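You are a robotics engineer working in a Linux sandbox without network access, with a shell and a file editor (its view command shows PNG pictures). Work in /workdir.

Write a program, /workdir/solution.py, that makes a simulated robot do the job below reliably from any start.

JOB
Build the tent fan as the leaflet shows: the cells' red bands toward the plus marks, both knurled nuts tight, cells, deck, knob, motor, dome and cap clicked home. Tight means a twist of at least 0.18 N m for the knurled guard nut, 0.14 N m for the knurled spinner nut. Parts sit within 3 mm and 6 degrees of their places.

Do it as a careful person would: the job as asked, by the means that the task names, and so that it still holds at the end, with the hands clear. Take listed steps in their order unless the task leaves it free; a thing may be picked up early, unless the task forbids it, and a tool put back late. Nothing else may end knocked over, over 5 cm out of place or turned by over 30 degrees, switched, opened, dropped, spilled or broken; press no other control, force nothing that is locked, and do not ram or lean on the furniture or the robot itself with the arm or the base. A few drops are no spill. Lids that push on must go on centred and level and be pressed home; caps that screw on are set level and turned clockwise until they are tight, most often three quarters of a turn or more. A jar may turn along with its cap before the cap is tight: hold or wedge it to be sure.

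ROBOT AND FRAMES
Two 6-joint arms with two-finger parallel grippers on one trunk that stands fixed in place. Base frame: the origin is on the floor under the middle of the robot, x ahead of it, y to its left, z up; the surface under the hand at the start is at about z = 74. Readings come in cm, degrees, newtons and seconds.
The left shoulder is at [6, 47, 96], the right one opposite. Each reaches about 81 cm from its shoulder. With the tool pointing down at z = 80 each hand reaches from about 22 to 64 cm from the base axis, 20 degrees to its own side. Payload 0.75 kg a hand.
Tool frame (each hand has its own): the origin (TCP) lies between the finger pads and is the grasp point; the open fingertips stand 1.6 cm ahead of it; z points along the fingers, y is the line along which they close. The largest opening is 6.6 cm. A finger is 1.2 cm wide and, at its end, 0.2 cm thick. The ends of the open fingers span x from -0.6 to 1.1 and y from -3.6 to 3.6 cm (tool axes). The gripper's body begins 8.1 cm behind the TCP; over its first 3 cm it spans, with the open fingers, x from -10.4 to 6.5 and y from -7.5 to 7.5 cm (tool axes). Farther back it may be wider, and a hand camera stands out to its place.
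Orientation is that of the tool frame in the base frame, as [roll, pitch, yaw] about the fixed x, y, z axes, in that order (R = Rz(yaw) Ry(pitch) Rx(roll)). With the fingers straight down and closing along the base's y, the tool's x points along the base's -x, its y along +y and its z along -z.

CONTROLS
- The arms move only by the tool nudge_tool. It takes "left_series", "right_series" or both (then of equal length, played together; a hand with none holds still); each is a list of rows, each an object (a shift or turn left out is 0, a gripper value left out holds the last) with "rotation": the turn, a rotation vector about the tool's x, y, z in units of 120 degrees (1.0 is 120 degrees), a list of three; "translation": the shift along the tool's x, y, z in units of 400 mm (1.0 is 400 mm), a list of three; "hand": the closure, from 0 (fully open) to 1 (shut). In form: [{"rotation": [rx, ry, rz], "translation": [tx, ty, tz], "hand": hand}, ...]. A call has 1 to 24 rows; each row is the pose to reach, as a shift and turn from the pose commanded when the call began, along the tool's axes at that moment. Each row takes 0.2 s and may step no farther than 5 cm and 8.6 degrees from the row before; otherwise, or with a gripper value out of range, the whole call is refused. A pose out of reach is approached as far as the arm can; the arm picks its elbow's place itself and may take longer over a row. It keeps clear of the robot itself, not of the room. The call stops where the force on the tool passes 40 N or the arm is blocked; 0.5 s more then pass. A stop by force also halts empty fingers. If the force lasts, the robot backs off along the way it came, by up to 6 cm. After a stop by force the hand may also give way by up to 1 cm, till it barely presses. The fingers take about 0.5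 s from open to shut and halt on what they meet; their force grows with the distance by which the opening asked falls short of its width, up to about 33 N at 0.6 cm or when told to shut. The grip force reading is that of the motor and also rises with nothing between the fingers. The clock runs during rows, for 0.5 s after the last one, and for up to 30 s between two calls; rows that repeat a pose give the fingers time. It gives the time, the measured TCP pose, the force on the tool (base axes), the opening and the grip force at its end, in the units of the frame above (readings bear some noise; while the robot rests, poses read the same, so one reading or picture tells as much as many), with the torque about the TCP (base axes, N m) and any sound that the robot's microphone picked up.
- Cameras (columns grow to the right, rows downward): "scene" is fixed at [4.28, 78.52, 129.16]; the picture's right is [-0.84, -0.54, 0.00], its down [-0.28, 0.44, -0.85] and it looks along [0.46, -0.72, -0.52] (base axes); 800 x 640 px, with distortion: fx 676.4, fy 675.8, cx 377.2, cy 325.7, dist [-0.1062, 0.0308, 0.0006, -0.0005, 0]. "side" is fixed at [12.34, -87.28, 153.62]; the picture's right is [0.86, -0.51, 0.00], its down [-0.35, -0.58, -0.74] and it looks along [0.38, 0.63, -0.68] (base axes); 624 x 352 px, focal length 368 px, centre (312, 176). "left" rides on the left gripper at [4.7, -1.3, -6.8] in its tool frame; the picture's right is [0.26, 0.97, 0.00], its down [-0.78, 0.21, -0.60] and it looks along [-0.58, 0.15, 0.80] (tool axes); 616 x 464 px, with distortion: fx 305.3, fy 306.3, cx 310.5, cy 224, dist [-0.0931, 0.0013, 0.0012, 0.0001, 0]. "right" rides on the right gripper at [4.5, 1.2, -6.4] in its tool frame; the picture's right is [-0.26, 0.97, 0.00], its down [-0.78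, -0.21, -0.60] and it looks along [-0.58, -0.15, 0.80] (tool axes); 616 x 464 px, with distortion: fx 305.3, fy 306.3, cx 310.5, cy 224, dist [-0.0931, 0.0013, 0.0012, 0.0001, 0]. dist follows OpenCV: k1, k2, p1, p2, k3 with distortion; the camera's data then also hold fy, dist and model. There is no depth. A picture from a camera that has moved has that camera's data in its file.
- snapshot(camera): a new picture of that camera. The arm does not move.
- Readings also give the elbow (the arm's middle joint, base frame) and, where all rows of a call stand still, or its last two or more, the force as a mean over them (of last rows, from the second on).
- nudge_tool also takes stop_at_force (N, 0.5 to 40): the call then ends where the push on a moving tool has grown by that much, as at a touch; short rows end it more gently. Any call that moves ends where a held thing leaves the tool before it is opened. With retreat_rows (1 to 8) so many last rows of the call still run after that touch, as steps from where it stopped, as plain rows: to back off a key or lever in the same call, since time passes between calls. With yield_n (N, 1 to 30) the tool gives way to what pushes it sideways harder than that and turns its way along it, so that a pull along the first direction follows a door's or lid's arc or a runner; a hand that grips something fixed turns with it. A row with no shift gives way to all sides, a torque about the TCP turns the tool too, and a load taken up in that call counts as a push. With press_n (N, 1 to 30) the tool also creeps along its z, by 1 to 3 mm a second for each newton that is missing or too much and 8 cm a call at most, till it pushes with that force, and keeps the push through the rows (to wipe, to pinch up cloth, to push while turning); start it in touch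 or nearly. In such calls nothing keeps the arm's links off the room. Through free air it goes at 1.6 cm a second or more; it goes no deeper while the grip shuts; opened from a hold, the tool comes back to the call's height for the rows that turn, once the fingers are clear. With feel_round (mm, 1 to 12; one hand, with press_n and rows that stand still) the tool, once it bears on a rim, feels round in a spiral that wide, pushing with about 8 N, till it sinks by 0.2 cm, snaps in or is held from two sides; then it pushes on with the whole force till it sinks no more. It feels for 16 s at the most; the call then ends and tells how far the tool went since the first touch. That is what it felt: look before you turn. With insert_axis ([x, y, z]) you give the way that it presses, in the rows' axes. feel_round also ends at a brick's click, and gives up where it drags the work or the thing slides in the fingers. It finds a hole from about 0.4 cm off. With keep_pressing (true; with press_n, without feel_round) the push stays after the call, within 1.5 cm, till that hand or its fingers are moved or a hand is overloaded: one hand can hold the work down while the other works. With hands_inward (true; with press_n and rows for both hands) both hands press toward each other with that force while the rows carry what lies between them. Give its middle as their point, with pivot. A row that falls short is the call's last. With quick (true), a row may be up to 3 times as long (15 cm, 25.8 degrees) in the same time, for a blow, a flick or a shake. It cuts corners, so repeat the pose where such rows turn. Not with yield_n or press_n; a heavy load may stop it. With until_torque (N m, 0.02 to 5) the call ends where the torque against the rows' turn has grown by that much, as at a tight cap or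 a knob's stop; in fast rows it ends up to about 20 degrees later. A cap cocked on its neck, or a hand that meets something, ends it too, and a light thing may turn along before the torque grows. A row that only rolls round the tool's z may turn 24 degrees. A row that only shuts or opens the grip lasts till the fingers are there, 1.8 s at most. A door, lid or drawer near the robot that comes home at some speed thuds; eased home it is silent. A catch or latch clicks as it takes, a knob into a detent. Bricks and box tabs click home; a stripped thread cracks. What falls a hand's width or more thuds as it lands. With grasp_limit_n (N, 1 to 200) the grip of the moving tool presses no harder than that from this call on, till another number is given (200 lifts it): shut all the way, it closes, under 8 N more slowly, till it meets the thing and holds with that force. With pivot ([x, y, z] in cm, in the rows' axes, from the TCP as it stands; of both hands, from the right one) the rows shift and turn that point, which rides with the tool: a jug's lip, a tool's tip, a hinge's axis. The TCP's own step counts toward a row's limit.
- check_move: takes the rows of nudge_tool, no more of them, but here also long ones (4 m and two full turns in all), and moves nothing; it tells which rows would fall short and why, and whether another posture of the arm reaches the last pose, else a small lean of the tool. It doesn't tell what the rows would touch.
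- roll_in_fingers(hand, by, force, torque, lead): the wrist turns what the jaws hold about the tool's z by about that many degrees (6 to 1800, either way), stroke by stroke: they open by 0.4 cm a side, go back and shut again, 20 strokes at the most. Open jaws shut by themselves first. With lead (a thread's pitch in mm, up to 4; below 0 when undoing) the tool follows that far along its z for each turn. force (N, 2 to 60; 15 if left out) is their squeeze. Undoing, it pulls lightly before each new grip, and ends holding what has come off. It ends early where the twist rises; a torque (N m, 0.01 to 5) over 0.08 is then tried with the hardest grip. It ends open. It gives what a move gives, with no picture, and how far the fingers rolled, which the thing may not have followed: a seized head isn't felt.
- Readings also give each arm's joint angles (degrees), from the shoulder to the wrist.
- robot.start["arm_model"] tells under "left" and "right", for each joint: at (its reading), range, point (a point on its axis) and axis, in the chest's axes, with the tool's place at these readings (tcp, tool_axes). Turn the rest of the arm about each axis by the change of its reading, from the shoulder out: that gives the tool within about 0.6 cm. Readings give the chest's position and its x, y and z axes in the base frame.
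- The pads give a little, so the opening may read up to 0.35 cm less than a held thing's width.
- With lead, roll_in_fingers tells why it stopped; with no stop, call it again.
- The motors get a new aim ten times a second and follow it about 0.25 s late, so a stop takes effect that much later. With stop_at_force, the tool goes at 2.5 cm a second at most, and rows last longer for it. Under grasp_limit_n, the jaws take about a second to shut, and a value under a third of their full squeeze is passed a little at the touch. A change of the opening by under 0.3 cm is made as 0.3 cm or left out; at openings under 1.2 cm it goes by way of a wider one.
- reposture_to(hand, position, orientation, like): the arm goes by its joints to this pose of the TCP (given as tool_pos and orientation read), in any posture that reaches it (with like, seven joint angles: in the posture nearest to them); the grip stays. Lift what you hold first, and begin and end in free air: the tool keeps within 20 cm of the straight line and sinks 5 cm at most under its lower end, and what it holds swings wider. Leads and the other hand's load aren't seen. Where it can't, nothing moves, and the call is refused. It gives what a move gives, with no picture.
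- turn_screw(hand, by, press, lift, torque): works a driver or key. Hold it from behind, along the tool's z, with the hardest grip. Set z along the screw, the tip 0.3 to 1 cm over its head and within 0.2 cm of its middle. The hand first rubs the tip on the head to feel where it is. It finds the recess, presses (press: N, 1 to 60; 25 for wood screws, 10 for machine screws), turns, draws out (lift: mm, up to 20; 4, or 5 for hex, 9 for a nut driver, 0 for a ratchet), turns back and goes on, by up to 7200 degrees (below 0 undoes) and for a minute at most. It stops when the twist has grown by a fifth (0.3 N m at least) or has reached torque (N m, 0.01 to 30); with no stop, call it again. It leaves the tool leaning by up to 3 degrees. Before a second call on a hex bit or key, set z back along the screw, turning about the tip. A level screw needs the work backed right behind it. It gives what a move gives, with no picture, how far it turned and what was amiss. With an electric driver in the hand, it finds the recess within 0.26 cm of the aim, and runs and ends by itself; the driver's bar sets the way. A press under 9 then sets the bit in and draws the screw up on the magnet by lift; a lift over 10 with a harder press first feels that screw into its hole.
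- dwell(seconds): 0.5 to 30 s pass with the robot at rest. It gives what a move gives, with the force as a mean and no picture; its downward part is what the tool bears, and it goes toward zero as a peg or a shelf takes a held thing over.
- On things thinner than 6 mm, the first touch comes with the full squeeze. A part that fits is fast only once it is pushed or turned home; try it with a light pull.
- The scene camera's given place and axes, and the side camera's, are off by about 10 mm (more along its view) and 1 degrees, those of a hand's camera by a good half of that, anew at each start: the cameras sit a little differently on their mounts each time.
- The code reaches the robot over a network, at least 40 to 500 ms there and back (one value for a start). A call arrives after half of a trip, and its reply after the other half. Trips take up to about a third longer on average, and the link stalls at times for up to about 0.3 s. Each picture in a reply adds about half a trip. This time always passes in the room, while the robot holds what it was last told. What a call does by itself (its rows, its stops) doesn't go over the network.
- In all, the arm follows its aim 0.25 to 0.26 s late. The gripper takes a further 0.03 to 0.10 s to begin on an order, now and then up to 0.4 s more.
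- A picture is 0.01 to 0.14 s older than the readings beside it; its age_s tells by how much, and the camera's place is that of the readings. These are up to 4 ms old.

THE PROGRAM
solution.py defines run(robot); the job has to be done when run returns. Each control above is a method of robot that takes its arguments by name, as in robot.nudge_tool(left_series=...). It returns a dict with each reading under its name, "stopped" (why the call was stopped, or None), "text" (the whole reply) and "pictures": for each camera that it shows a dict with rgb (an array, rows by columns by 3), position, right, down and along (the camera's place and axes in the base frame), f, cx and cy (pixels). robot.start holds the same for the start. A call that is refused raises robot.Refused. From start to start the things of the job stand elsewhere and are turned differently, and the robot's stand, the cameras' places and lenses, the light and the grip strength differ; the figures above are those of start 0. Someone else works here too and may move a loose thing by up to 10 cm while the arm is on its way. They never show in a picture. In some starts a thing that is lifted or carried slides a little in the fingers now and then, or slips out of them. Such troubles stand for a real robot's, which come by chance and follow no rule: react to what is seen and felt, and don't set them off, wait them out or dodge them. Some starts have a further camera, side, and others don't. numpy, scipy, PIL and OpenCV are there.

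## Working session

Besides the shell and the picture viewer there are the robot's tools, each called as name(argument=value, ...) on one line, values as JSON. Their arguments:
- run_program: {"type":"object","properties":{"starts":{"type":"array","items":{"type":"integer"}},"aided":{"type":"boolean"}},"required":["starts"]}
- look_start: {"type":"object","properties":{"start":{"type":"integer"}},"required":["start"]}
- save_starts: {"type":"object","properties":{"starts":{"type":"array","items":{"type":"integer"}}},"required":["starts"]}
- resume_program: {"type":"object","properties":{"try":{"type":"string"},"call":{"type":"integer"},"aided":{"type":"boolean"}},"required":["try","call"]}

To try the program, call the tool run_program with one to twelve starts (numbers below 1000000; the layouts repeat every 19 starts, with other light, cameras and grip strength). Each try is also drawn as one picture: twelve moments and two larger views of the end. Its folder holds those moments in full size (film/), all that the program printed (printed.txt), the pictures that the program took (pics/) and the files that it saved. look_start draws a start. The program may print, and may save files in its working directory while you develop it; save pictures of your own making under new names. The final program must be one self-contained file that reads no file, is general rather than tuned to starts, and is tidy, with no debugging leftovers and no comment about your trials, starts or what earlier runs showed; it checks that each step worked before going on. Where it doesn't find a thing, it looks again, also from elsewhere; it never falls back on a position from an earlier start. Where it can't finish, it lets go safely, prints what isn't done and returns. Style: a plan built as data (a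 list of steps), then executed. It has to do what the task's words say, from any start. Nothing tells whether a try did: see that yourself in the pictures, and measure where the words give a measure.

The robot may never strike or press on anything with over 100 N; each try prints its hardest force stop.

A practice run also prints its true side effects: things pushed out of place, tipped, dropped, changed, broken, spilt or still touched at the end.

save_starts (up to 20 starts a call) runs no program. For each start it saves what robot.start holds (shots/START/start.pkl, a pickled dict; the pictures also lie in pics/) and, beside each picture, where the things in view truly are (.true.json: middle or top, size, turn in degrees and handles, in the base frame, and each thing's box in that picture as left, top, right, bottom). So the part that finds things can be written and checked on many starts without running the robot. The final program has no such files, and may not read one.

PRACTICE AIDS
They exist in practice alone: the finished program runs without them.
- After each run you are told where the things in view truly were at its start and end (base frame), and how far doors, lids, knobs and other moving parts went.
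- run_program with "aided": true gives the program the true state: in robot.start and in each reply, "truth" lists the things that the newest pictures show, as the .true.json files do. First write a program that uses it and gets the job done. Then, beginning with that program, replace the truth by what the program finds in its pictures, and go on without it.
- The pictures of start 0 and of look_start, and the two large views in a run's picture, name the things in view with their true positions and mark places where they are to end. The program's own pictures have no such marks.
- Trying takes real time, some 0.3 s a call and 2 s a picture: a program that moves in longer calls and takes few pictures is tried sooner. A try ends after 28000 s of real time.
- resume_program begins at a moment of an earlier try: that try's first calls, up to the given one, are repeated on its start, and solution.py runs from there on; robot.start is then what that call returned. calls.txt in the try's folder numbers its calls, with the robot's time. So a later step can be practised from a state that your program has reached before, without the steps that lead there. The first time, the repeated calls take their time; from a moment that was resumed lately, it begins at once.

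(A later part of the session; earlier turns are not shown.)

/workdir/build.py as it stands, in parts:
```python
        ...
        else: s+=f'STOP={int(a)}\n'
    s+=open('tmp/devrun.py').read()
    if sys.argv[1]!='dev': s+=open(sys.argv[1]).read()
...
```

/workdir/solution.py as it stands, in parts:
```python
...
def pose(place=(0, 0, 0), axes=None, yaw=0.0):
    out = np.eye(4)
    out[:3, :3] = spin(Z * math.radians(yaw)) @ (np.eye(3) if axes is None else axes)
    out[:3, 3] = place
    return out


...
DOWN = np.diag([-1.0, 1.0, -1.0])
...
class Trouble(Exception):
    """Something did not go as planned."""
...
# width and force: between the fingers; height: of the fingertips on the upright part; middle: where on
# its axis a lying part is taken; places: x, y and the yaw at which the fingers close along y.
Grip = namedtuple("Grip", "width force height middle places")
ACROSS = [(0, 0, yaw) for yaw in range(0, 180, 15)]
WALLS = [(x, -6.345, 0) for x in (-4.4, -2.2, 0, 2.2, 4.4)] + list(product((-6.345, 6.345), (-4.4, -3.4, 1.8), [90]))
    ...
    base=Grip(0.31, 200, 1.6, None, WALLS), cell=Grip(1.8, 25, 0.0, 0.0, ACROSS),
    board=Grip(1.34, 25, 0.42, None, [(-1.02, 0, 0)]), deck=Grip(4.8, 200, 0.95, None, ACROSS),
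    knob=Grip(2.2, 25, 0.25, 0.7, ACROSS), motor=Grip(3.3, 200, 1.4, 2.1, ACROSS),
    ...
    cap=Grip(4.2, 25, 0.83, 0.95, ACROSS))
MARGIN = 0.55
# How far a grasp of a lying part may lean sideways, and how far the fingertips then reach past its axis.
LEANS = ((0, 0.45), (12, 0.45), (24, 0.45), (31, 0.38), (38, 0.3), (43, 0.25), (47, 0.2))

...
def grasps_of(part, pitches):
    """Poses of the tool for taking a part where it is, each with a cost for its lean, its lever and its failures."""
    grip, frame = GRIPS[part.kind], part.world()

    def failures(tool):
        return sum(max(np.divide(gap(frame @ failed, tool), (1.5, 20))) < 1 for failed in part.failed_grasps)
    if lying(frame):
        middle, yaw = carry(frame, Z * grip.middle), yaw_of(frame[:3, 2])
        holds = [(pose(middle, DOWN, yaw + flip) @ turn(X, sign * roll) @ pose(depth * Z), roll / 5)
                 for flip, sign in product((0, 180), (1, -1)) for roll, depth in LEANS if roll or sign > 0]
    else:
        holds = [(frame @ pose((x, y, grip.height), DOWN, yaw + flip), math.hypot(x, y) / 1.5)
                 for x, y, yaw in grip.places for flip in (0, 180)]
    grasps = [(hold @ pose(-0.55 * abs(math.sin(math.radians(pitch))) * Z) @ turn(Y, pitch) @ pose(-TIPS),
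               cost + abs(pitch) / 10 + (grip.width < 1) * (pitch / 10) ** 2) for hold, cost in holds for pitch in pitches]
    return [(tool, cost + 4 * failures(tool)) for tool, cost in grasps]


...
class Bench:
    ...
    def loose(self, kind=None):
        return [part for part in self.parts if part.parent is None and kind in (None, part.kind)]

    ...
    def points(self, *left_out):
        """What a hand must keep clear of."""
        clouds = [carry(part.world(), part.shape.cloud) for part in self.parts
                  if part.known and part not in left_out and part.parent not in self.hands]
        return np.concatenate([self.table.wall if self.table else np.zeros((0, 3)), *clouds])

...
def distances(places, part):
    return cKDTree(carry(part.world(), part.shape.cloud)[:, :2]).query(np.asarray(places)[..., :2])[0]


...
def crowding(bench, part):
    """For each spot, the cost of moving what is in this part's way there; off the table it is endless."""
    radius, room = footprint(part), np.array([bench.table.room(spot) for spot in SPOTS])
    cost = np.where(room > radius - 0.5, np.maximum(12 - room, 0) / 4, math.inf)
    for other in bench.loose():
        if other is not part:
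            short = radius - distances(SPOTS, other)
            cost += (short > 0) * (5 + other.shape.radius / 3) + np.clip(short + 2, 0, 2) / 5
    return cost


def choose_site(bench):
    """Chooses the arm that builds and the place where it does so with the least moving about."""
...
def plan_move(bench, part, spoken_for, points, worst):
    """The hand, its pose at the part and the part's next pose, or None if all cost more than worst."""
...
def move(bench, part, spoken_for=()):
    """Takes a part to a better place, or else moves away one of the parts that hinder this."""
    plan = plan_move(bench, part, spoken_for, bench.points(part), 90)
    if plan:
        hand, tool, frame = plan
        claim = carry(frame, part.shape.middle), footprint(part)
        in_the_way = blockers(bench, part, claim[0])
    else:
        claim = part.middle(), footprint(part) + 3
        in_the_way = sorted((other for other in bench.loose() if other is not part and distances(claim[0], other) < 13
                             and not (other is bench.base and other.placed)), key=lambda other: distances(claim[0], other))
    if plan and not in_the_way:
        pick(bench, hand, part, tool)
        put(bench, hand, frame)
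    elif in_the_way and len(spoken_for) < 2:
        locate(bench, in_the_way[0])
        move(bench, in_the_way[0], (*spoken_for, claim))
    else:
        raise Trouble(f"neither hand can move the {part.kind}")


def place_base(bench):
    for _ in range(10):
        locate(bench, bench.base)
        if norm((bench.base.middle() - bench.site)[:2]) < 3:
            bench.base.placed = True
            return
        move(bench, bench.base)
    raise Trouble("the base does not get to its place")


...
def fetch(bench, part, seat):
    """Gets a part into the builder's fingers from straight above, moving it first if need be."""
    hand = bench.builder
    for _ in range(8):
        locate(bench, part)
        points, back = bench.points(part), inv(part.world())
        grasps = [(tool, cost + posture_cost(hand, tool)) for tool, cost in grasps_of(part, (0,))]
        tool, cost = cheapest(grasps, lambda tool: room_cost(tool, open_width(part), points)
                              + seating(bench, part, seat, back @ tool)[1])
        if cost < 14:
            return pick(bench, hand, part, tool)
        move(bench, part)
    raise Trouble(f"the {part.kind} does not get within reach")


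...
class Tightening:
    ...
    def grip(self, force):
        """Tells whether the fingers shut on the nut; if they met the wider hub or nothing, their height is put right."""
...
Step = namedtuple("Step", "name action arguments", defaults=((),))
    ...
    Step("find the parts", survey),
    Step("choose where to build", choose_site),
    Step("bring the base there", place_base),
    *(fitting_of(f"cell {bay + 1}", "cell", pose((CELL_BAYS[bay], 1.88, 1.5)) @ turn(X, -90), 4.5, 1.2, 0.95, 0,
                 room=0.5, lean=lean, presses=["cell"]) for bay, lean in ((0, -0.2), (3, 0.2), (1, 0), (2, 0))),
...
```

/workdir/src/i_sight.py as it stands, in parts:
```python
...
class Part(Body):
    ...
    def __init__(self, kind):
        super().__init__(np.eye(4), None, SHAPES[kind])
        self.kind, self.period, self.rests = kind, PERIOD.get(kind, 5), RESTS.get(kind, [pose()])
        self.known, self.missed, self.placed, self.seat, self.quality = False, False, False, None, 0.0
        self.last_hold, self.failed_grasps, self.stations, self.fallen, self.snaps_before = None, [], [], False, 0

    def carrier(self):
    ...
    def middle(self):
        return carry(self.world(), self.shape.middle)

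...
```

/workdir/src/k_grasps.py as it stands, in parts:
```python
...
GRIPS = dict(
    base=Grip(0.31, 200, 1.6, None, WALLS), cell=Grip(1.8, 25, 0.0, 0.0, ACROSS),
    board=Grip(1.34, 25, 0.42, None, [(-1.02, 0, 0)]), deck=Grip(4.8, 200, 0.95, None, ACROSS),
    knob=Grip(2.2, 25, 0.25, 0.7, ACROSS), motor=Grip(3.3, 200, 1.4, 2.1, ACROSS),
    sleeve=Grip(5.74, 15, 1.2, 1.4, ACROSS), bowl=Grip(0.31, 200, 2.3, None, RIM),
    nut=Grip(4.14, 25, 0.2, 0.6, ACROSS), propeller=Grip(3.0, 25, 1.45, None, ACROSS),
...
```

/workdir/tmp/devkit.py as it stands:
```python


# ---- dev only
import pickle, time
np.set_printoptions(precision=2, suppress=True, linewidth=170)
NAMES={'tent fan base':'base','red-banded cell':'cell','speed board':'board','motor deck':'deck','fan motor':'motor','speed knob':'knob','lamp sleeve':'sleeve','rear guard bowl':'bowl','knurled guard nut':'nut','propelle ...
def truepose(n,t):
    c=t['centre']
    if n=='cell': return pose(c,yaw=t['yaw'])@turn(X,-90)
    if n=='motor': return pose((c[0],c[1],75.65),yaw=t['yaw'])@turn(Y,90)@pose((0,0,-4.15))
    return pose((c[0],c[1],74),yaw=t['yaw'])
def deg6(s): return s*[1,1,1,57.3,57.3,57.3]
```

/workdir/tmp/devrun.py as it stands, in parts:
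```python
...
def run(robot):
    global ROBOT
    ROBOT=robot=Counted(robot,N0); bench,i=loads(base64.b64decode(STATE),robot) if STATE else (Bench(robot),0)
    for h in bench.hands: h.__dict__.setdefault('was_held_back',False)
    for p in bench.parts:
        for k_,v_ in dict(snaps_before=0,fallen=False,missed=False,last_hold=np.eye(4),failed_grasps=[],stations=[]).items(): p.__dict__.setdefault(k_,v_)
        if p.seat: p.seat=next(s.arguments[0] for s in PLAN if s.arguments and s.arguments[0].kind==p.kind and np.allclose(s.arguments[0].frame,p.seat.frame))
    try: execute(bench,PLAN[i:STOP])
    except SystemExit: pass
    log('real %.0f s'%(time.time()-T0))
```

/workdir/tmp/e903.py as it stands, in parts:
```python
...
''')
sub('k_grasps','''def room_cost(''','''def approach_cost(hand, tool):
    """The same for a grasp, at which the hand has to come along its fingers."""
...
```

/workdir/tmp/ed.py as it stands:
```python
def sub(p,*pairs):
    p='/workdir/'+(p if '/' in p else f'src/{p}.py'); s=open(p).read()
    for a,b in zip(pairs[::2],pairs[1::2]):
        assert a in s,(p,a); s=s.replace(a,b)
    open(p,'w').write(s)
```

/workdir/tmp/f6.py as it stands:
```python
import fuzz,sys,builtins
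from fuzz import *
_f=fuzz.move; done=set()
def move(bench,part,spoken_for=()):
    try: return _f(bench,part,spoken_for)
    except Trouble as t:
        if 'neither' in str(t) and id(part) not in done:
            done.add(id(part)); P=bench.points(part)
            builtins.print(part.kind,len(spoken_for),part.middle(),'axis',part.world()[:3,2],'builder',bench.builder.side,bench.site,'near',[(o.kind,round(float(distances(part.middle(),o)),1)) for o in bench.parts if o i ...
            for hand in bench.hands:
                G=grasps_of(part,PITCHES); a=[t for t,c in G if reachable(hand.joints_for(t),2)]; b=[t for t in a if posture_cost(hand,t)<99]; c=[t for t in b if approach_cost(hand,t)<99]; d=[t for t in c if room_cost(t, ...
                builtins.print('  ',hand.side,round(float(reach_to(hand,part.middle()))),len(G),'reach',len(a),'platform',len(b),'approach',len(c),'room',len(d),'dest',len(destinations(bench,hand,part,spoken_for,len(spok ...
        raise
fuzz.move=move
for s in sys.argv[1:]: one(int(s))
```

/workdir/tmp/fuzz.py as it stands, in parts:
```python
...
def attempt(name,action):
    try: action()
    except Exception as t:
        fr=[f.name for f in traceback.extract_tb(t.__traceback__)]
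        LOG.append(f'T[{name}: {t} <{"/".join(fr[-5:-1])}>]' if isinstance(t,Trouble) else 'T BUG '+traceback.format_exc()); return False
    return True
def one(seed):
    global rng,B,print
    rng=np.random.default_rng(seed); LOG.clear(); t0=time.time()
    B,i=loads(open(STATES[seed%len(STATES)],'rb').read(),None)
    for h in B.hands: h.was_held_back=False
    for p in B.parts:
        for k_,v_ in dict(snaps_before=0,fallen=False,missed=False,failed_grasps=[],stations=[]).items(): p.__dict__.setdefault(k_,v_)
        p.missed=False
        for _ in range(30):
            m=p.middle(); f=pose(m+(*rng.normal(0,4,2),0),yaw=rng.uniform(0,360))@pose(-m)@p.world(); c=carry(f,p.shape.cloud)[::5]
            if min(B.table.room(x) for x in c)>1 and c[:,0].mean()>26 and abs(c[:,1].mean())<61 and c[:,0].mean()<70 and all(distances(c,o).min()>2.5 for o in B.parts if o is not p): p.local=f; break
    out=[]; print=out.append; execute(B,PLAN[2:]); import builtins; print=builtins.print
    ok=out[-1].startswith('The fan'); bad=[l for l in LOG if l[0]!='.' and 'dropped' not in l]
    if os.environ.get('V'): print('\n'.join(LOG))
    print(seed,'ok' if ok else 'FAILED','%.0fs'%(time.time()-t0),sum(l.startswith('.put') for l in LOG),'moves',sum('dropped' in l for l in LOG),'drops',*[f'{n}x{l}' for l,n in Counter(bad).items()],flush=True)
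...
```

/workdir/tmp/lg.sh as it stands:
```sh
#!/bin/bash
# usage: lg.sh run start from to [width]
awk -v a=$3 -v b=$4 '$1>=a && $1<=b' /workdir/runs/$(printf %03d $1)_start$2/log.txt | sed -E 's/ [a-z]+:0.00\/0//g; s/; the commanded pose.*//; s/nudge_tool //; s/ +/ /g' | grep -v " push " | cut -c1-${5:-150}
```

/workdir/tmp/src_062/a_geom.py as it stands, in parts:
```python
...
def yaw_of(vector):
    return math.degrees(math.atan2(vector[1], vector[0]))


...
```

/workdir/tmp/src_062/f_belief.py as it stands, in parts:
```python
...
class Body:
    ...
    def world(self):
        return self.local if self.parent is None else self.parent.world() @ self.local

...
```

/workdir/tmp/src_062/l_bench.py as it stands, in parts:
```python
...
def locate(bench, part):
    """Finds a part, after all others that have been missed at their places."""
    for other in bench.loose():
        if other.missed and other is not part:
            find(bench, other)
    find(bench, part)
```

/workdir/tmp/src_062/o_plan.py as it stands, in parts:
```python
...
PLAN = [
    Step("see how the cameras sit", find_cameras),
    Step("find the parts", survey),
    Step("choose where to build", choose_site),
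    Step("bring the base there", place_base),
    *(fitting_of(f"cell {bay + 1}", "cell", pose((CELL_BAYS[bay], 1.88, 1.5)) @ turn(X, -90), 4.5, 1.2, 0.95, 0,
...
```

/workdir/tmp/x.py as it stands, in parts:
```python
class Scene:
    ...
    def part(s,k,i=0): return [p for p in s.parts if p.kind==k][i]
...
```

```bash
cd /workdir; pkill -f "tmp/fuzz.py range 64" ; sed -i 's/if min(B.table.room(x) for x in c)>1 and/if min(reach_to(h,c.mean(0)) for h in B.hands)<72 and min(B.table.room(x) for x in c)>1 and/' tmp/fuzz.py; grep -c "<72" tmp/fuzz.py
```

```text
1
```

```bash
cd /workdir; grep -q "<72" tmp/fuzz.py || sed -i 's/if min(B.table.room(x) for x in c)>1 and/if min(reach_to(h,c.mean(0)) for h in B.hands)<72 and min(B.table.room(x) for x in c)>1 and/' tmp/fuzz.py; DROPS=0.06 ./py tmp/fuzz.py range 100 300 > tmp/fz2.txt 2>&1; wc -l tmp/fz2.txt; sort -n tmp/fz2.txt | grep -v "drops$" | cut -c1-300
```

```text
Still running in the background as job /tmp/bash_jobs.1000/1d47639528b1 (pid 10085).
```

```bash
cat /tmp/bash_jobs.1000/1d47639528b1/stdout; cd /workdir; awk '{print $4}' tmp/fz2.txt | sort -n | uniq -c | tr '\n' ';'
```

```text
200 tmp/fz2.txt
107 FAILED 6s 4 moves 0 drops 6xT[fit the speed board: neither hand can move the board <<lambda>/fit_part/insert/fetch>]
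112 ok 17s 9 moves 1 drops 1x!limit2
115 ok 15s 10 moves 0 drops 1x!limit2
137 FAILED 8s 6 moves 0 drops 6xT[fit the speed board: neither hand can move the board <<lambda>/fit_part/insert/fetch>]
165 ok 13s 8 moves 0 drops 1x!limit2
180 ok 14s 9 moves 1 drops 1x!limit2
191 FAILED 5s 0 moves 0 drops 6xT[bring the base there: neither hand can move the bowl <<lambda>/place_base/move/move>]
202 FAILED 4s 0 moves 0 drops 6xT[bring the base there: neither hand can move the bowl <<lambda>/place_base/move/move>]
241 ok 16s 9 moves 0 drops 1x!limit2
257 FAILED 9s 7 moves 1 drops 6xT[fit the speed board: neither hand can move the board <<lambda>/fit_part/insert/fetch>]
288 ok 16s 11 moves 2 drops 1x!limit2
293 ok 19s 11 moves 2 drops 1x!limit2
      2 0;      1 4;      2 6;     14 7;     41 8;     48 9;     40 10;     33 11;      9 12;      5 13;      3 14;      1 15;      1 17;
```

```bash
cd /workdir; sed -i "s/'axis',part.world()\[:3,2\]/'yaw',round(yaw_of(part.world()[:3,0]))/" tmp/f6.py; ./py tmp/f6.py 107 137 257 191 202 | cut -c1-250; grep -n -A12 "^def board\|board" src/c_parts.py | head -40
```

```text
board 0 [ 67.19 -20.73  75.61] yaw -75 builder left [54. 44. 74.] near []
   left 91 22 reach 0 platform 0 approach 0 room 0 dest 168
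   right 67 22 reach 0 platform 0 approach 0 room 0 dest 168
107 FAILED 7s 4 moves 0 drops 6xT[fit the speed board: neither hand can move the board <fit_part/insert/fetch/move>]
board 0 [ 63.43 -23.45  75.61] yaw 106 builder left [50. 44. 74.] near []
   left 91 22 reach 0 platform 0 approach 0 room 0 dest 168
   right 62 22 reach 0 platform 0 approach 0 room 0 dest 168
137 FAILED 8s 6 moves 0 drops 6xT[fit the speed board: neither hand can move the board <fit_part/insert/fetch/move>]
board 0 [ 64.34 -22.77  75.61] yaw -73 builder left [50. 44. 74.] near []
   left 91 22 reach 0 platform 0 approach 0 room 0 dest 168
   right 63 22 reach 0 platform 0 approach 0 room 0 dest 168
257 FAILED 9s 7 moves 1 drops 6xT[fit the speed board: neither hand can move the board <fit_part/insert/fetch/move>]
bowl 2 [65.38 25.39 75.9 ] yaw -169 builder left [52. 44. 74.] near []
   left 63 528 reach 168 platform 168 approach 165 room 160 dest 0
   right 94 528 reach 0 platform 0 approach 0 room 0 dest 144
deck 1 [46.39  8.58 74.9 ] yaw -75 builder left [52. 44. 74.] near []
   left 56 264 reach 146 platform 146 approach 145 room 134 dest 168
   right 69 264 reach 26 platform 26 approach 24 room 16 dest 168
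base 0 [57.8  -8.05 75.73] yaw -147 builder left [52. 44. 74.] near []
   left 76 242 reach 7 platform 7 approach 7 room 6 dest 168
   right 65 242 reach 58 platform 58 approach 57 room 57 dest 168
191 FAILED 7s 0 moves 0 drops 6xT[bring the base there: neither hand can move the bowl <move/move/move/move>]
bowl 2 [57.24 49.2  75.92] yaw 51 builder left [50. 30. 74.] near []
   left 51 528 reach 333 platform 333 approach 321 room 305 dest 0
   right 109 528 reach 0 platform 0 approach 0 room 0 dest 120
deck 1 [54.94 20.18 74.89] yaw -28 builder left [50. 30. 74.] near []
   left 56 264 reach 145 platform 145 approach 145 room 130 dest 168
   right 83 264 reach 0 platform 0 approach 0 room 0 dest 168
base 0 [55.2  -0.06 75.72] yaw -109 builder left [50. 30. 74.] near []
   left 68 242 reach 74 platform 74 approach 74 room 64 dest 168
   right 68 242 reach 70 platform 70 approach 70 room 68 dest 168
202 FAILED 7s 0 moves 0 drops 6xT[bring the base there: neither hand can move the bowl <move/move/move/move>]
30:def board_shape():
31:    shape = Shape().box((-4, 4), (-1.3, 1.3), (0, 0.16), "board")
32-    shape.box((-1.8, -0.25), (-0.67, 0.67), (0.16, 1.03), "black")
33-    shape.box((2.42, 3.58), (-0.58, 0.58), (0.16, 0.82), "steel")
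34-    return shape.lathe([(0.28, 0.82), (0.28, 3.2)], "steel", at=(3, 0), sides=12)
35-
36-
37-def deck_shape():
38-    shape = Shape().square([(6.07, 0), (6.07, 0.5), (6.5, 0.5), (6.5, 0.8)], "black")
39-    shape.lathe([(2.4, 0.8), (2.4, 1.8)], "black")
40-    shape.lathe([(0.55, 0.8), (0.55, 0.81)], "hole", at=(4.2, -4.3), sides=16)
41-    return shape.box((-1.356, 1.356), (-1.356, 1.356), (1.8, 1.81), "finger")
42-
43-
--
84:    cell=cell_shape(), board=board_shape(), motor=motor_shape(),
85-    bowl=bowl_rims().spokes([(3.1, 0.12), (6.43, 0.37), (7.27, 1.17)], 0.15, "cream"),
86-    sleeve=ring(2.92, 2.39, 0, 2.87, "white", bevel=0.1),
87-    cap=Shape().lathe([(1.5, 0), (1.5, 0.65), (2.1, 0.65), (2.1, 1.24), (0.8, 1.4)], "cream"),
88-    nut=ring(2.09, 1.12, 0, 1.17, "black", bevel=0.05),
89-    spinner=Shape().lathe([(1.295, 0), (1.295, 1.17), (0.8, 1.5), (0.3, 1.6)], "grey"),
90-    knob=Shape().lathe([(1.1, 0), (1.1, 1.27), (0.95, 1.4)], "orange")).items()}
91-# What stays the same of the fitted parts however far they have turned along with a nut.
92-SPUN = {name: shape.done() for name, shape in dict(
93-    base=Shape().lathe([(9.2, 0), (9.2, 3.3)], "table", tracked=False),
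94-    deck=Shape().lathe([(7.3, 0.7), (7.3, 0.8)], "black", tracked=False),
95:    board=Shape().lathe([(1, 0), (1, 0.1)], "black", tracked=False),
96-    knob=Shape().lathe([(1, 0), (1, 0.1)], "black", tracked=False),
97-    bowl=bowl_rims(), propeller=propeller_hub().lathe([(6.7, 0.33), (6.7, 1.0)], "orange", tracked=False)).items()}
98-
99-
100-def finger_shape(width):
101-    """The two fingers in the tool's frame; only their straight front halves are tracked."""
102-    front = [[(1.91, 0.62, -3.7), (1.9, 2.49, -3.7), (-2.0, 2.39, -3.7), (-2.01, 0.52, -3.7)],
103-             [(0.872, 0, 1.536), (0.842, 0.19, 1.566), (-0.137, 0.19, 1.527), (-0.137, 0, 1.527)]]
104-    back = [[(ahead, inner, z), (ahead, outer, z), (behind, outer, z), (behind, inner - 0.13, z)]
105-            for ahead, behind, inner, outer, z in (
106-                (1.8, -3.2, 1.0, 3.2, -8), (1.85, -2.6, 0.92, 2.9, -5.95), (2.5, -2.5, 0.9, 2.8, -5.55),
107-                (2.8, -2.35, 0.85, 2.6, -5.0), (2.55, -2.15, 0.78, 2.4, -4.45), (2.0, -1.9, 0.68, 2.2, -3.7))]
```

```bash
cd /workdir; cat > tmp/e905.py <<'E'
from ed import sub
sub('i_sight','''        self.last_hold, self.failed_grasps, self.stations, self.fallen, self.snaps_before = None, [], [], False, 0
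''','''        self.last_hold, self.fallen, self.snaps_before = None, False, 0
        self.failed_grasps, self.failed_moves, self.stations = [], 0, []
''')
sub('k_grasps','''# its axis a lying part is taken; places: x, y and the yaw at which the fingers close along y.
Grip = namedtuple("Grip", "width force height middle places")
''','''# its axis a lying part is taken; places: x, y and the yaw at which the fingers close along y; reserve:
# further places, for moving the part when no other is in reach.
Grip = namedtuple("Grip", "width force height middle places reserve", defaults=((),))
''','[(-1.02, 0, 0)]), deck','[(-1.02, 0, 0)], [(-1.02, 0, 90)]), deck',
'MARGIN = 0.55\n','MARGIN = 0.55\nAWKWARD = 14\n',
'''        holds = [(frame @ pose((x, y, grip.height), DOWN, yaw + flip), math.hypot(x, y) / 1.5)
                 for x, y, yaw in grip.places for flip in (0, 180)]
''','''        holds = [(frame @ pose((x, y, grip.height), DOWN, yaw + flip), cost + math.hypot(x, y) / 1.5)
                 for places, cost in ((grip.places, 0), (grip.reserve, AWKWARD)) for x, y, yaw in places for flip in (0, 180)]
''')
sub('m_moves','if cost < 14:','if cost < AWKWARD:',
'(5 + other.shape.radius / 3)','(5 + other.shape.radius / 3 + 10 * other.failed_moves)',
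'''    plan = plan_move(bench, part, spoken_for, bench.points(part), 90)
''','''    plan = plan_move(bench, part, spoken_for, bench.points(part), 90)
    part.failed_moves += 1
''',
'''        in_the_way = sorted((other for other in bench.loose() if other is not part and distances(claim[0], other) < 13
                             and not (other is bench.base and other.placed)), key=lambda other: distances(claim[0], other))
''','''        near = [other for other in bench.loose() if other is not part and not other.placed and distances(claim[0], other) < 13]
        in_the_way = sorted(near, key=lambda other: (other.failed_moves, distances(claim[0], other)))
''',
'''        raise Trouble(f"neither hand can move the {part.kind}")
''','''        raise Trouble(f"neither hand can move the {part.kind}")
    part.failed_moves = 0
''',
'''def place_base(bench):
''','''def place_base(bench):
    choose_site(bench)
''')
sub('o_plan','''    Step("choose where to build", choose_site),
    Step("bring the base there", place_base),
''','''    Step("bring the base to a free place", place_base),
''')
E
(cd tmp && ../py e905.py); ./py build.py final; cp tmp/solution_062.py solution.py; DROPS=0.06 ./py tmp/fuzz.py list 107 137 257 191 202 5 6 1| cut -c1-250
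```

```text
LONG 1335 126
LONG 1744 127
137 FAILED 0s 0 moves 0 drops 6xT BUG Traceback (most recent call last):
  File "/workdir/tmp/fuzz.py", line 58, in attempt
    try: action()
         ~~~~~~^^
  File "/workdir/src/o_plan.py", line 84, in <lambda>
    if attempt(step.name, lambda: step.action(bench, *step.arguments)):
                                  ~~~~~~~~~~~^^^^^^^^^^^^^^^^^^^^^^^^
  File "/workdir/src/m_moves.py", line 242, in place_base
    choose_site(bench)
    ~~~~~~~~~~~^^^^^^^
  File "/workdir/src/m_moves.py", line 107, in choose_site
    best, crowded = math.inf, crowding(bench, bench.base)
                              ~~~~~~~~^^^^^^^^^^^^^^^^^^^
  File "/workdir/src/m_moves.py", line 101, in crowding
    cost += (short > 0) * (5 + other.shape.radius / 3 + 10 * other.failed_moves) + np.clip(short + 2, 0, 2) / 5
                                                             ^^^^^^^^^^^^^^^^^^
AttributeError: 'Part' object has no attribute 'failed_moves'

107 FAILED 0s 0 moves 0 drops 6xT BUG Traceback (most recent call last):
  File "/workdir/tmp/fuzz.py", line 58, in attempt
    try: action()
         ~~~~~~^^
  File "/workdir/src/o_plan.py", line 84, in <lambda>
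    if attempt(step.name, lambda: step.action(bench, *step.arguments)):
                                  ~~~~~~~~~~~^^^^^^^^^^^^^^^^^^^^^^^^
  File "/workdir/src/m_moves.py", line 242, in place_base
    choose_site(bench)
    ~~~~~~~~~~~^^^^^^^
  File "/workdir/src/m_moves.py", line 107, in choose_site
    best, crowded = math.inf, crowding(bench, bench.base)
                              ~~~~~~~~^^^^^^^^^^^^^^^^^^^
  File "/workdir/src/m_moves.py", line 101, in crowding
    cost += (short > 0) * (5 + other.shape.radius / 3 + 10 * other.failed_moves) + np.clip(short + 2, 0, 2) / 5
                                                             ^^^^^^^^^^^^^^^^^^
AttributeError: 'Part' object has no attribute 'failed_moves'

257 FAILED 0s 0 moves 0 drops 6xT BUG Traceback (most recent call last):
  File "/workdir/tmp/fuzz.py", line 58, in attempt
    try: action()
         ~~~~~~^^
  File "/workdir/src/o_plan.py", line 84, in <lambda>
    if attempt(step.name, lambda: step.action(bench, *step.arguments)):
                                  ~~~~~~~~~~~^^^^^^^^^^^^^^^^^^^^^^^^
  File "/workdir/src/m_moves.py", line 242, in place_base
    choose_site(bench)
    ~~~~~~~~~~~^^^^^^^
  File "/workdir/src/m_moves.py", line 107, in choose_site
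    best, crowded = math.inf, crowding(bench, bench.base)
                              ~~~~~~~~^^^^^^^^^^^^^^^^^^^
  File "/workdir/src/m_moves.py", line 101, in crowding
    cost += (short > 0) * (5 + other.shape.radius / 3 + 10 * other.failed_moves) + np.clip(short + 2, 0, 2) / 5
                                                             ^^^^^^^^^^^^^^^^^^
AttributeError: 'Part' object has no attribute 'failed_moves'

191 FAILED 0s 0 moves 0 drops 6xT BUG Traceback (most recent call last):
  File "/workdir/tmp/fuzz.py", line 58, in attempt
    try: action()
         ~~~~~~^^
  File "/workdir/src/o_plan.py", line 84, in <lambda>
    if attempt(step.name, lambda: step.action(bench, *step.arguments)):
                                  ~~~~~~~~~~~^^^^^^^^^^^^^^^^^^^^^^^^
  File "/workdir/src/m_moves.py", line 242, in place_base
    choose_site(bench)
    ~~~~~~~~~~~^^^^^^^
  File "/workdir/src/m_moves.py", line 107, in choose_site
    best, crowded = math.inf, crowding(bench, bench.base)
                              ~~~~~~~~^^^^^^^^^^^^^^^^^^^
  File "/workdir/src/m_moves.py", line 101, in crowding
    cost += (short > 0) * (5 + other.shape.radius / 3 + 10 * other.failed_moves) + np.clip(short + 2, 0, 2) / 5
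                                                             ^^^^^^^^^^^^^^^^^^
AttributeError: 'Part' object has no attribute 'failed_moves'

202 FAILED 0s 0 moves 0 drops 6xT BUG Traceback (most recent call last):
  File "/workdir/tmp/fuzz.py", line 58, in attempt
    try: action()
         ~~~~~~^^
  File "/workdir/src/o_plan.py", line 84, in <lambda>
    if attempt(step.name, lambda: step.action(bench, *step.arguments)):
                                  ~~~~~~~~~~~^^^^^^^^^^^^^^^^^^^^^^^^
  File "/workdir/src/m_moves.py", line 242, in place_base
    choose_site(bench)
    ~~~~~~~~~~~^^^^^^^
  File "/workdir/src/m_moves.py", line 107, in choose_site
    best, crowded = math.inf, crowding(bench, bench.base)
                              ~~~~~~~~^^^^^^^^^^^^^^^^^^^
  File "/workdir/src/m_moves.py", line 101, in crowding
    cost += (short > 0) * (5 + other.shape.radius / 3 + 10 * other.failed_moves) + np.clip(short + 2, 0, 2) / 5
                                                             ^^^^^^^^^^^^^^^^^^
AttributeError: 'Part' object has no attribute 'failed_moves'

5 FAILED 0s 0 moves 0 drops 6xT BUG Traceback (most recent call last):
  File "/workdir/tmp/fuzz.py", line 58, in attempt
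    try: action()
         ~~~~~~^^
  File "/workdir/src/o_plan.py", line 84, in <lambda>
    if attempt(step.name, lambda: step.action(bench, *step.arguments)):
                                  ~~~~~~~~~~~^^^^^^^^^^^^^^^^^^^^^^^^
  File "/workdir/src/m_moves.py", line 242, in place_base
    choose_site(bench)
    ~~~~~~~~~~~^^^^^^^
  File "/workdir/src/m_moves.py", line 107, in choose_site
    best, crowded = math.inf, crowding(bench, bench.base)
                              ~~~~~~~~^^^^^^^^^^^^^^^^^^^
  File "/workdir/src/m_moves.py", line 101, in crowding
    cost += (short > 0) * (5 + other.shape.radius / 3 + 10 * other.failed_moves) + np.clip(short + 2, 0, 2) / 5
                                                             ^^^^^^^^^^^^^^^^^^
AttributeError: 'Part' object has no attribute 'failed_moves'

6 FAILED 0s 0 moves 0 drops 6xT BUG Traceback (most recent call last):
  File "/workdir/tmp/fuzz.py", line 58, in attempt
    try: action()
         ~~~~~~^^
  File "/workdir/src/o_plan.py", line 84, in <lambda>
    if attempt(step.name, lambda: step.action(bench, *step.arguments)):
                                  ~~~~~~~~~~~^^^^^^^^^^^^^^^^^^^^^^^^
  File "/workdir/src/m_moves.py", line 242, in place_base
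    choose_site(bench)
    ~~~~~~~~~~~^^^^^^^
  File "/workdir/src/m_moves.py", line 107, in choose_site
    best, crowded = math.inf, crowding(bench, bench.base)
                              ~~~~~~~~^^^^^^^^^^^^^^^^^^^
  File "/workdir/src/m_moves.py", line 101, in crowding
    cost += (short > 0) * (5 + other.shape.radius / 3 + 10 * other.failed_moves) + np.clip(short + 2, 0, 2) / 5
                                                             ^^^^^^^^^^^^^^^^^^
AttributeError: 'Part' object has no attribute 'failed_moves'

1 FAILED 0s 0 moves 0 drops 6xT BUG Traceback (most recent call last):
  File "/workdir/tmp/fuzz.py", line 58, in attempt
    try: action()
         ~~~~~~^^
  File "/workdir/src/o_plan.py", line 84, in <lambda>
    if attempt(step.name, lambda: step.action(bench, *step.arguments)):
                                  ~~~~~~~~~~~^^^^^^^^^^^^^^^^^^^^^^^^
  File "/workdir/src/m_moves.py", line 242, in place_base
    choose_site(bench)
    ~~~~~~~~~~~^^^^^^^
  File "/workdir/src/m_moves.py", line 107, in choose_site
    best, crowded = math.inf, crowding(bench, bench.base)
                              ~~~~~~~~^^^^^^^^^^^^^^^^^^^
  File "/workdir/src/m_moves.py", line 101, in crowding
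    cost += (short > 0) * (5 + other.shape.radius / 3 + 10 * other.failed_moves) + np.clip(short + 2, 0, 2) / 5
                                                             ^^^^^^^^^^^^^^^^^^
AttributeError: 'Part' object has no attribute 'failed_moves'
```

```bash
cd /workdir; cat > tmp/e906.py <<'E'
from ed import sub
sub('tmp/fuzz.py','stations=[])','stations=[],failed_moves=0)',"'T BUG '+traceback.format_exc()","'T BUG '+traceback.format_exc()[-200:]")
sub('tmp/devrun.py','stations=[])','stations=[],failed_moves=0)')
sub('k_grasps','''(grip.reserve, AWKWARD)) for x, y, yaw''','''(grip.reserve, AWKWARD))
                 for x, y, yaw''')
sub('m_moves','''        near = [other for other in bench.loose() if other is not part and not other.placed and distances(claim[0], other) < 13]
''','''        near = [other for other in bench.loose()
                if other is not part and not other.placed and distances(claim[0], other) < 13]
''')
E
(cd tmp && ../py e906.py); ./py build.py final; cp tmp/solution_062.py solution.py; DROPS=0.06 ./py tmp/fuzz.py list 107 137 257 191 202 5 6 1| cut -c1-250
```

```text
137 ok 19s 14 moves 0 drops
107 ok 21s 15 moves 2 drops
191 ok 17s 10 moves 1 drops 1xT[bring the base to a free place: neither hand can move the bowl <<lambda>/place_base/move/move>]
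257 ok 19s 16 moves 1 drops
5 ok 16s 11 moves 0 drops
202 ok 18s 11 moves 1 drops 1xT[bring the base to a free place: neither hand can move the bowl <<lambda>/place_base/move/move>]
6 ok 14s 11 moves 0 drops
1 ok 16s 9 moves 1 drops
```

```bash
cd /workdir; rm -rf tmp/src_f3; cp -r src tmp/src_f3; (SRC=tmp/src_f3 DROPS=0.08 nohup ./py tmp/fuzz.py range 300 600 > tmp/fz3.txt 2>&1 &) ; cat > tmp/xb.py <<'E'

def board_test(bench):
    global PITCHES
    choose_site(bench); b=bench.parts[5]; GRIPS['board']=GRIPS['board']._replace(places=[])
    for PITCHES in ((-35,35),(-15,15),(-42,42,-25,25)):
        locate(bench,b); move(bench,b); locate(bench,b); print('board',b.middle(),round(yaw_of(b.world()[:3,0])))
    raise SystemExit
PLAN[2:]=[Step('board',board_test)]
E
./py build.py tmp/xb.py
```

```text
(no output)
```

resume_program(try="062_start2024", call=1)

```text
start 2024: the program crashed; ended at 1 s after 0 calls; force stops 0; side effects: none; picture: runs/065_start2024/film.png
truly, at the start (base frame, cm): tent fan base middle [61.1, -8.3, 75.5], turned -159.0 degrees; speed board middle [63.0, -22.9, 75.6], turned 77.0 degrees; lamp sleeve middle [35.9, 17.9, 75.4], turned -100.0 degrees; rear guard bowl middle [69.4, 32.6, 75.9], turned 87.0 degrees; propeller middle [46.8, -35.1, 75.2], turned -73.0 degrees; red-banded cell middle [56.7, 14.9, 74.9], turned -15.0 degrees; red-banded cell middle [39.6, 35.9, 74.9], turned 95.0 degrees; red-banded cell middle [64.0, 10.2, 74.9], turned 6.0 degrees; red-banded cell middle [35.1, -12.9, 74.9], turned -116.0 degrees; motor deck middle [41.0, 3.7, 74.9], turned 27.0 degrees; speed knob middle [36.3, -23.0, 74.7], turned -10.0 degrees; fan motor middle [33.9, 43.4, 75.6], turned -120.0 degrees;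 knurled guard nut middle [46.2, -16.4, 74.6], turned -14.0 degrees; knurled spinner nut middle [62.4, -47.4, 74.8], turned -34.0 degrees; domed guard middle [44.9, -58.2, 76.1], turned 109.0 degrees; hub cap middle [33.4, -41.9, 74.7], turned 17.0 degrees
truly, at the end (base frame, cm): tent fan base middle [61.1, -8.3, 75.5], turned -159.0 degrees; speed board middle [63.0, -22.9, 75.6], turned 77.0 degrees; lamp sleeve middle [35.9, 17.9, 75.4], turned -100.0 degrees; rear guard bowl middle [69.4, 32.6, 75.9], turned 87.0 degrees; propeller middle [46.8, -35.1, 75.2], turned -73.0 degrees; red-banded cell middle [56.7, 14.9, 74.9], turned -15.0 degrees; red-banded cell middle [39.6, 35.9, 74.9], turned 95.0 degrees; red-banded cell middle [64.0, 10.2, 74.9], turned 6.0 degrees; red-banded cell middle [35.1, -12.9, 74.9], turned -116.0 degrees; motor deck middle [41.0, 3.7, 74.9], turned 27.0 degrees; speed knob middle [36.3, -23.0, 74.7], turned -10.0 degrees; fan motor middle [33.9, 43.4, 75.6], turned -120.0 degrees; knurled guard nut middle [46.2, -16.4, 74.6], turned -14.0 degrees; knurled spinner nut middle [62.4, -47.4, 74.8], turned -34.0 degrees; domed guard middle [44.9, -58.2, 76.1], turned 109.0 degrees; hub cap middle [33.4, -41.9, 74.7], turned 17.0 degrees
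Traceback (most recent call last):
  File "solution.py", line 2364, in run
    ROBOT=robot=Counted(robot,N0); bench,i=loads(base64.b64decode(STATE),robot) if STATE else (Bench(robot),0)
                                                                                               ~~~~~^^^^^^^
  File "solution.py", line 1393, in __init__
    self.hands = [Hand(robot, self.belief, side, self.sounds) for side in SIDE]
                  ~~~~^^^^^^^^^^^^^^^^^^^^^^^^^^^^^^^^^^^^^^^
  File "solution.py", line 755, in __init__
    self.mount = inv(forward(side, self.q)) @ Picture(robot.start["pictures"][side]).told
                                                      ~~~~~~~~~~~~~~~~~~~~~~~^^^^^^
KeyError: 'left'
```

run_program(starts=[2024,2017])

```text
start 2024: the program ran to its end; ended at 190 s after 112 calls; force stops 0; side effects: none; picture: runs/066_start2024/film.png
truly, at the start (base frame, cm): tent fan base middle [61.1, -8.3, 75.5], turned -159.0 degrees; speed board middle [63.0, -22.9, 75.6], turned 77.0 degrees; lamp sleeve middle [35.9, 17.9, 75.4], turned -100.0 degrees; rear guard bowl middle [69.4, 32.6, 75.9], turned 87.0 degrees; propeller middle [46.8, -35.1, 75.2], turned -73.0 degrees; red-banded cell middle [56.7, 14.9, 74.9], turned -15.0 degrees; red-banded cell middle [39.6, 35.9, 74.9], turned 95.0 degrees; red-banded cell middle [64.0, 10.2, 74.9], turned 6.0 degrees; red-banded cell middle [35.1, -12.9, 74.9], turned -116.0 degrees; motor deck middle [41.0, 3.7, 74.9], turned 27.0 degrees; speed knob middle [36.3, -23.0, 74.7], turned -10.0 degrees; fan motor middle [33.9, 43.4, 75.6], turned -120.0 degrees; knurled guard nut middle [46.2, -16.4, 74.6], turned -14.0 degrees; knurled spinner nut middle [62.4, -47.4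, 74.8], turned -34.0 degrees; domed guard middle [44.9, -58.2, 76.1], turned 109.0 degrees; hub cap middle [33.4, -41.9, 74.7], turned 17.0 degrees
truly, at the end (base frame, cm): tent fan base middle [61.1, -8.3, 75.5], turned -159.0 degrees; speed board middle [46.3, 19.4, 75.6], turned -109.0 degrees; lamp sleeve middle [35.9, 17.9, 75.4], turned -100.0 degrees; rear guard bowl middle [69.4, 32.6, 75.9], turned 87.0 degrees; propeller middle [46.8, -35.1, 75.2], turned -73.0 degrees; red-banded cell middle [56.7, 14.9, 74.9], turned -15.0 degrees; red-banded cell middle [39.6, 35.9, 74.9], turned 95.0 degrees; red-banded cell middle [64.0, 10.2, 74.9], turned 6.0 degrees; red-banded cell middle [35.1, -12.9, 74.9], turned -116.0 degrees; motor deck middle [41.0, 3.7, 74.9], turned 27.0 degrees; speed knob middle [36.3, -23.0, 74.7], turned -10.0 degrees; fan motor middle [33.9, 43.4, 75.6], turned -120.0 degrees; knurled guard nut middle [46.2, -16.4, 74.6], turned -14.0 degrees; knurled spinner nut middle [62.4, -47.4, 74.8], turned -34.0 degrees; domed guard middle [44.9, -58.2, 76.1], turned 109.0 degrees; hub cap middle [33.4, -41.9, 74.7], turned 17.0 degrees
board [32.3  -3.69 75.6 ] -109
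board [46.52 19.53 75.6 ] -94
board [46.24 19.72 75.6 ] -109

start 2017: the program ran to its end; ended at 198 s after 108 calls; force stops 0; side effects: none; picture: runs/066_start2017/film.png
truly, at the start (base frame, cm): tent fan base middle [53.6, 2.8, 75.5], turned 50.0 degrees; speed board middle [37.1, 15.2, 75.6], turned 115.0 degrees; lamp sleeve middle [42.9, 40.5, 75.4], turned -114.0 degrees; rear guard bowl middle [57.1, 44.2, 75.9], turned 93.0 degrees; propeller middle [52.3, -16.3, 75.2], turned -1.0 degrees; red-banded cell middle [37.4, 25.0, 74.9], turned 36.0 degrees; red-banded cell middle [32.2, 45.4, 74.9], turned -30.0 degrees; red-banded cell middle [38.9, 0.0, 74.9], turned -92.0 degrees; red-banded cell middle [30.9, 33.6, 74.9], turned 163.0 degrees; motor deck middle [52.1, 22.0, 74.9], turned -107.0 degrees; speed knob middle [29.1, -23.3, 74.7], turned 96.0 degrees; fan motor middle [38.6, 56.5, 75.6], turned -135.0 degrees; knurled guard nut middle [37.1, -10.4, 74.6], turned 103.0 degrees; knurled spinner nut middle [38.7, -42.6, 74.8], turned 155.0 degrees; domed guard middle [53.4, -41.5, 76.1], turned -127.0 degrees; hub cap middle [35.9, -34.0, 74.7], turned -9.0 degrees
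truly, at the end (base frame, cm): tent fan base middle [53.6, 2.8, 75.5], turned 50.0 degrees; speed board middle [41.7, 9.7, 75.6], turned -91.0 degrees; lamp sleeve middle [42.9, 40.5, 75.4], turned -114.0 degrees; rear guard bowl middle [57.1, 44.2, 75.9], turned 93.0 degrees; propeller middle [52.3, -16.3, 75.2], turned -1.0 degrees; red-banded cell middle [37.4, 25.0, 74.9], turned 36.0 degrees; red-banded cell middle [32.2, 45.4, 74.9], turned -30.0 degrees; red-banded cell middle [38.9, 0.0, 74.9], turned -92.0 degrees; red-banded cell middle [30.9, 33.6, 74.9], turned 163.0 degrees; motor deck middle [52.1, 22.0, 74.9], turned -107.0 degrees; speed knob middle [29.1, -23.3, 74.7], turned 96.0 degrees; fan motor middle [38.6, 56.5, 75.6], turned -135.0 degrees; knurled guard nut middle [37.1, -10.4, 74.6], turned 103.0 degrees; knurled spinner nut middle [38.7, -42.6, 74.8], turned 155.0 degrees; domed guard middle [53.4, -41.5, 76.1], turned -127.0 degrees; hub cap middle [35.9, -34.0, 74.7], turned -9.0 degrees
board [42.05 31.93 75.6 ] 67
board [41.91 31.85 75.6 ] 67
board [41.97  9.93 75.6 ] -91
```

```bash
cd /workdir; for s in 2024 2017; do tmp/lg.sh 66 $s 31 200 130 | grep -E "pick|put|shut|boar\*|TROU"; done; wc -l tmp/fz3.txt; sort -n tmp/fz3.txt | grep -v -E "drops( 1x.limit2)?$" | cut -c1-300
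```

```text
 32 pick board right at [ 63.3 -22.66 75.6 ] tilt 35 q [ 31. 53. 73. -45. 36. -107.]
 43 shut 25 w 1.5
 45 see r fin:0.82/202 boar*:0.80/210 base:0.79/59 
 45 put board at [32. -4. 74.] w 1.5
 50 see r fin:0.81/201 boar*:0.81/224 
 61 pick board left at [32.3 -3.67 75.6 ] tilt 15 q [ 66. 50. 71. -13. 48. 54.]
 73 shut 25 w 1.5
 75 see l fin:0.81/197 boar*:0.67/350 base:0.66/60 
 75 put board at [46. 20. 74.] w 1.5
 78 see l fin:0.79/230 boar*:0.65/371 base:0.81/12 
 89 pick board left at [46.54 19.52 75.6 ] tilt 25 q [29. 60. 52. 11. 89. 21.]
 99 shut 25 w 1.5
 101 see l fin:0.86/194 boar*:0.80/263 
 101 put board at [46. 20. 74.] w 1.5
 103 see l fin:0.84/201 boar*:0.79/264 
 33 pick board left at [37.36 15.49 75.6 ] tilt 35 q [32. 51. 76. 33. 76. 43.]
 43 shut 25 w 1.51
 45 see l fin:0.88/232 boar*:0.82/220 
 45 put board at [42. 32. 74.] w 1.51
 47 see l fin:0.84/227 boar*:0.80/226 
 58 pick board left at [42.05 31.92 75.6 ] tilt 15 q [23. 38. 96. 4. 61. 0.]
 68 shut 25 w 1.51
 70 see l fin:0.79/219 boar*:0.79/284 
 70 put board at [42. 32. 74.] w 1.51
 72 see l fin:0.79/220 boar*:0.79/329 
 83 pick board left at [41.91 31.85 75.6 ] tilt 25 q [23. 44. 85. 4. 75. 0.]
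 93 shut 25 w 1.51
 95 see l fin:0.82/224 boar*:0.81/218 
 95 put board at [42. 10. 74.] w 1.51
 99 see l fin:0.87/220 boar*:0.82/226 base:0.84/53 
29 tmp/fz3.txt
```

```bash
cd /workdir; ./py build.py final; while pgrep -f "fuzz.py range 30[0]" >/dev/null; do sleep 10; done; wc -l tmp/fz3.txt; sort -n tmp/fz3.txt | grep -v -E "drops( 1x.limit2)?$" | cut -c1-300
```

```text
Still running in the background as job /tmp/bash_jobs.1000/65be54e04c91 (pid 10717).
```

```bash
cat /tmp/bash_jobs.1000/65be54e04c91/stdout; cd /workdir; awk '{print $4}' tmp/fz3.txt | sort -n | uniq -c | tr '\n' ';'
```

```text
300 tmp/fz3.txt
334 ok 16s 12 moves 0 drops 1xT[bring the base to a free place: neither hand can move the deck <<lambda>/place_base/move/move>]
461 FAILED 5s 2 moves 0 drops 6xT[fit cell 4: neither hand can move the cell <<lambda>/fit_part/insert/fetch>]
562 ok 16s 10 moves 3 drops 1xT[bring the base to a free place: neither hand can move the deck <<lambda>/place_base/move/move>]
592 ok 17s 10 moves 1 drops 1xT[bring the base to a free place: neither hand can move the bowl <<lambda>/place_base/move/move>]
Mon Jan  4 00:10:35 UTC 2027
      1 2;      3 6;     14 7;     49 8;     68 9;     64 10;     57 11;     16 12;     17 13;      3 14;      6 15;      2 16;
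```

```bash
cd /workdir; sed -i "s/'yaw',round(yaw_of(part.world()\[:3,0\]))/'yaw',round(yaw_of(part.world()[:3,2]))/" tmp/f6.py; DROPS=0.08 ./py tmp/f6.py 461 | cut -c1-200; ./py build.py final; cp solution.py tmp/solution_067.py; rm -rf tmp/src_067; cp -r src tmp/src_067; diff tmp/solution_062.py solution.py | grep '^>' | cut -c1-130
```

```text
cell 0 [63.37  4.2  74.79] yaw -127 builder right [ 42. -62.  74.] near []
   left 72 286 reach 8 platform 8 approach 8 room 0 dest 168
   right 77 286 reach 0 platform 0 approach 0 room 0 dest 168
461 FAILED 5s 2 moves 0 drops 6xT[fit cell 4: neither hand can move the cell <fit_part/insert/fetch/move>]
>         self.last_hold, self.fallen, self.snaps_before = None, False, 0
>         self.failed_grasps, self.failed_moves, self.stations = [], 0, []
>     """Joint angles for the tool so much higher, drawn in toward the shoulder and kept off the stops as need be."""
>     return np.clip(q, USABLE[:, 0] - 3, USABLE[:, 1] + 3)
>         in_reach = all(reachable(q, -3) for q in ([goal] if tools is swung else path[1:]))
>         if short < margin and in_reach and np.abs(np.diff(path, axis=0)).max() < 60:
> # its axis a lying part is taken; places: x, y and the yaw at which the fingers close along y; reserve:
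> # further places, for moving the part when no other is in reach.
> Grip = namedtuple("Grip", "width force height middle places reserve", defaults=((),))
>     board=Grip(1.34, 25, 0.42, None, [(-1.02, 0, 0)], [(-1.02, 0, 90)]), deck=Grip(4.8, 200, 0.95, None, ACROSS),
> AWKWARD = 14
>         holds = [(frame @ pose((x, y, grip.height), DOWN, yaw + flip), cost + math.hypot(x, y) / 1.5)
>                  for places, cost in ((grip.places, 0), (grip.reserve, AWKWARD))
>                  for x, y, yaw in places for flip in (0, 180)]
> def approach_cost(hand, tool):
>     """The same for a grasp, at which the hand has to come along its fingers."""
>     return posture_cost(hand, tool) if reachable(hand.joints_for(tool @ pose(-6 * Z))) else math.inf
> 
> 
>             cost += (short > 0) * (5 + other.shape.radius / 3 + 10 * other.failed_moves) + np.clip(short + 2, 0, 2) / 5
> def staleness(part, costs):
>     """A cost for spots, with this remoteness, that are no gain over those from which the part was moved before."""
>     return sum(6.0 * ((costs > max(cost - 2.5, 4)) | (norm(SPOTS - place, axis=1) < 5))
>                for place, cost in part.stations[-4:])
> 
> 
> def misalignment(part, rest, yaw):
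>     """A lying motor should point at the builder; the board should lie across, to be taken either way round."""
>     if part.kind == "board":
>         return max(45 - abs(wrap(yaw, 180)), 0) / 3
>     return abs(yaw) / 15 if part.kind == "motor" and lying(rest) else 0
> 
> 
>         cost = remoteness(bench, part, SPOTS, lying(rest))
>         cost += staleness(part, cost) + crowded + norm(SPOTS - part.middle(), axis=1) / 50
>                 options.append((frame, cost[index] + misalignment(part, rest, yaw)))
>         grasps = [(tool, cost + approach_cost(hand, tool)) for tool, cost in grasps_of(part, PITCHES) if options]
>     part.failed_moves += 1
>         near = [other for other in bench.loose()
>                 if other is not part and not other.placed and distances(claim[0], other) < 13]
>         in_the_way = sorted(near, key=lambda other: (other.failed_moves, distances(claim[0], other)))
>         station = part.middle(), remoteness(bench, part, part.middle(), lying(part.world()))
>         part.stations.append(station)
>     part.failed_moves = 0
>     choose_site(bench)
>         grasps = [(tool, cost + approach_cost(hand, tool)) for tool, cost in grasps_of(part, (0,))]
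>         if cost < AWKWARD:
>     Step("bring the base to a free place", place_base),
```

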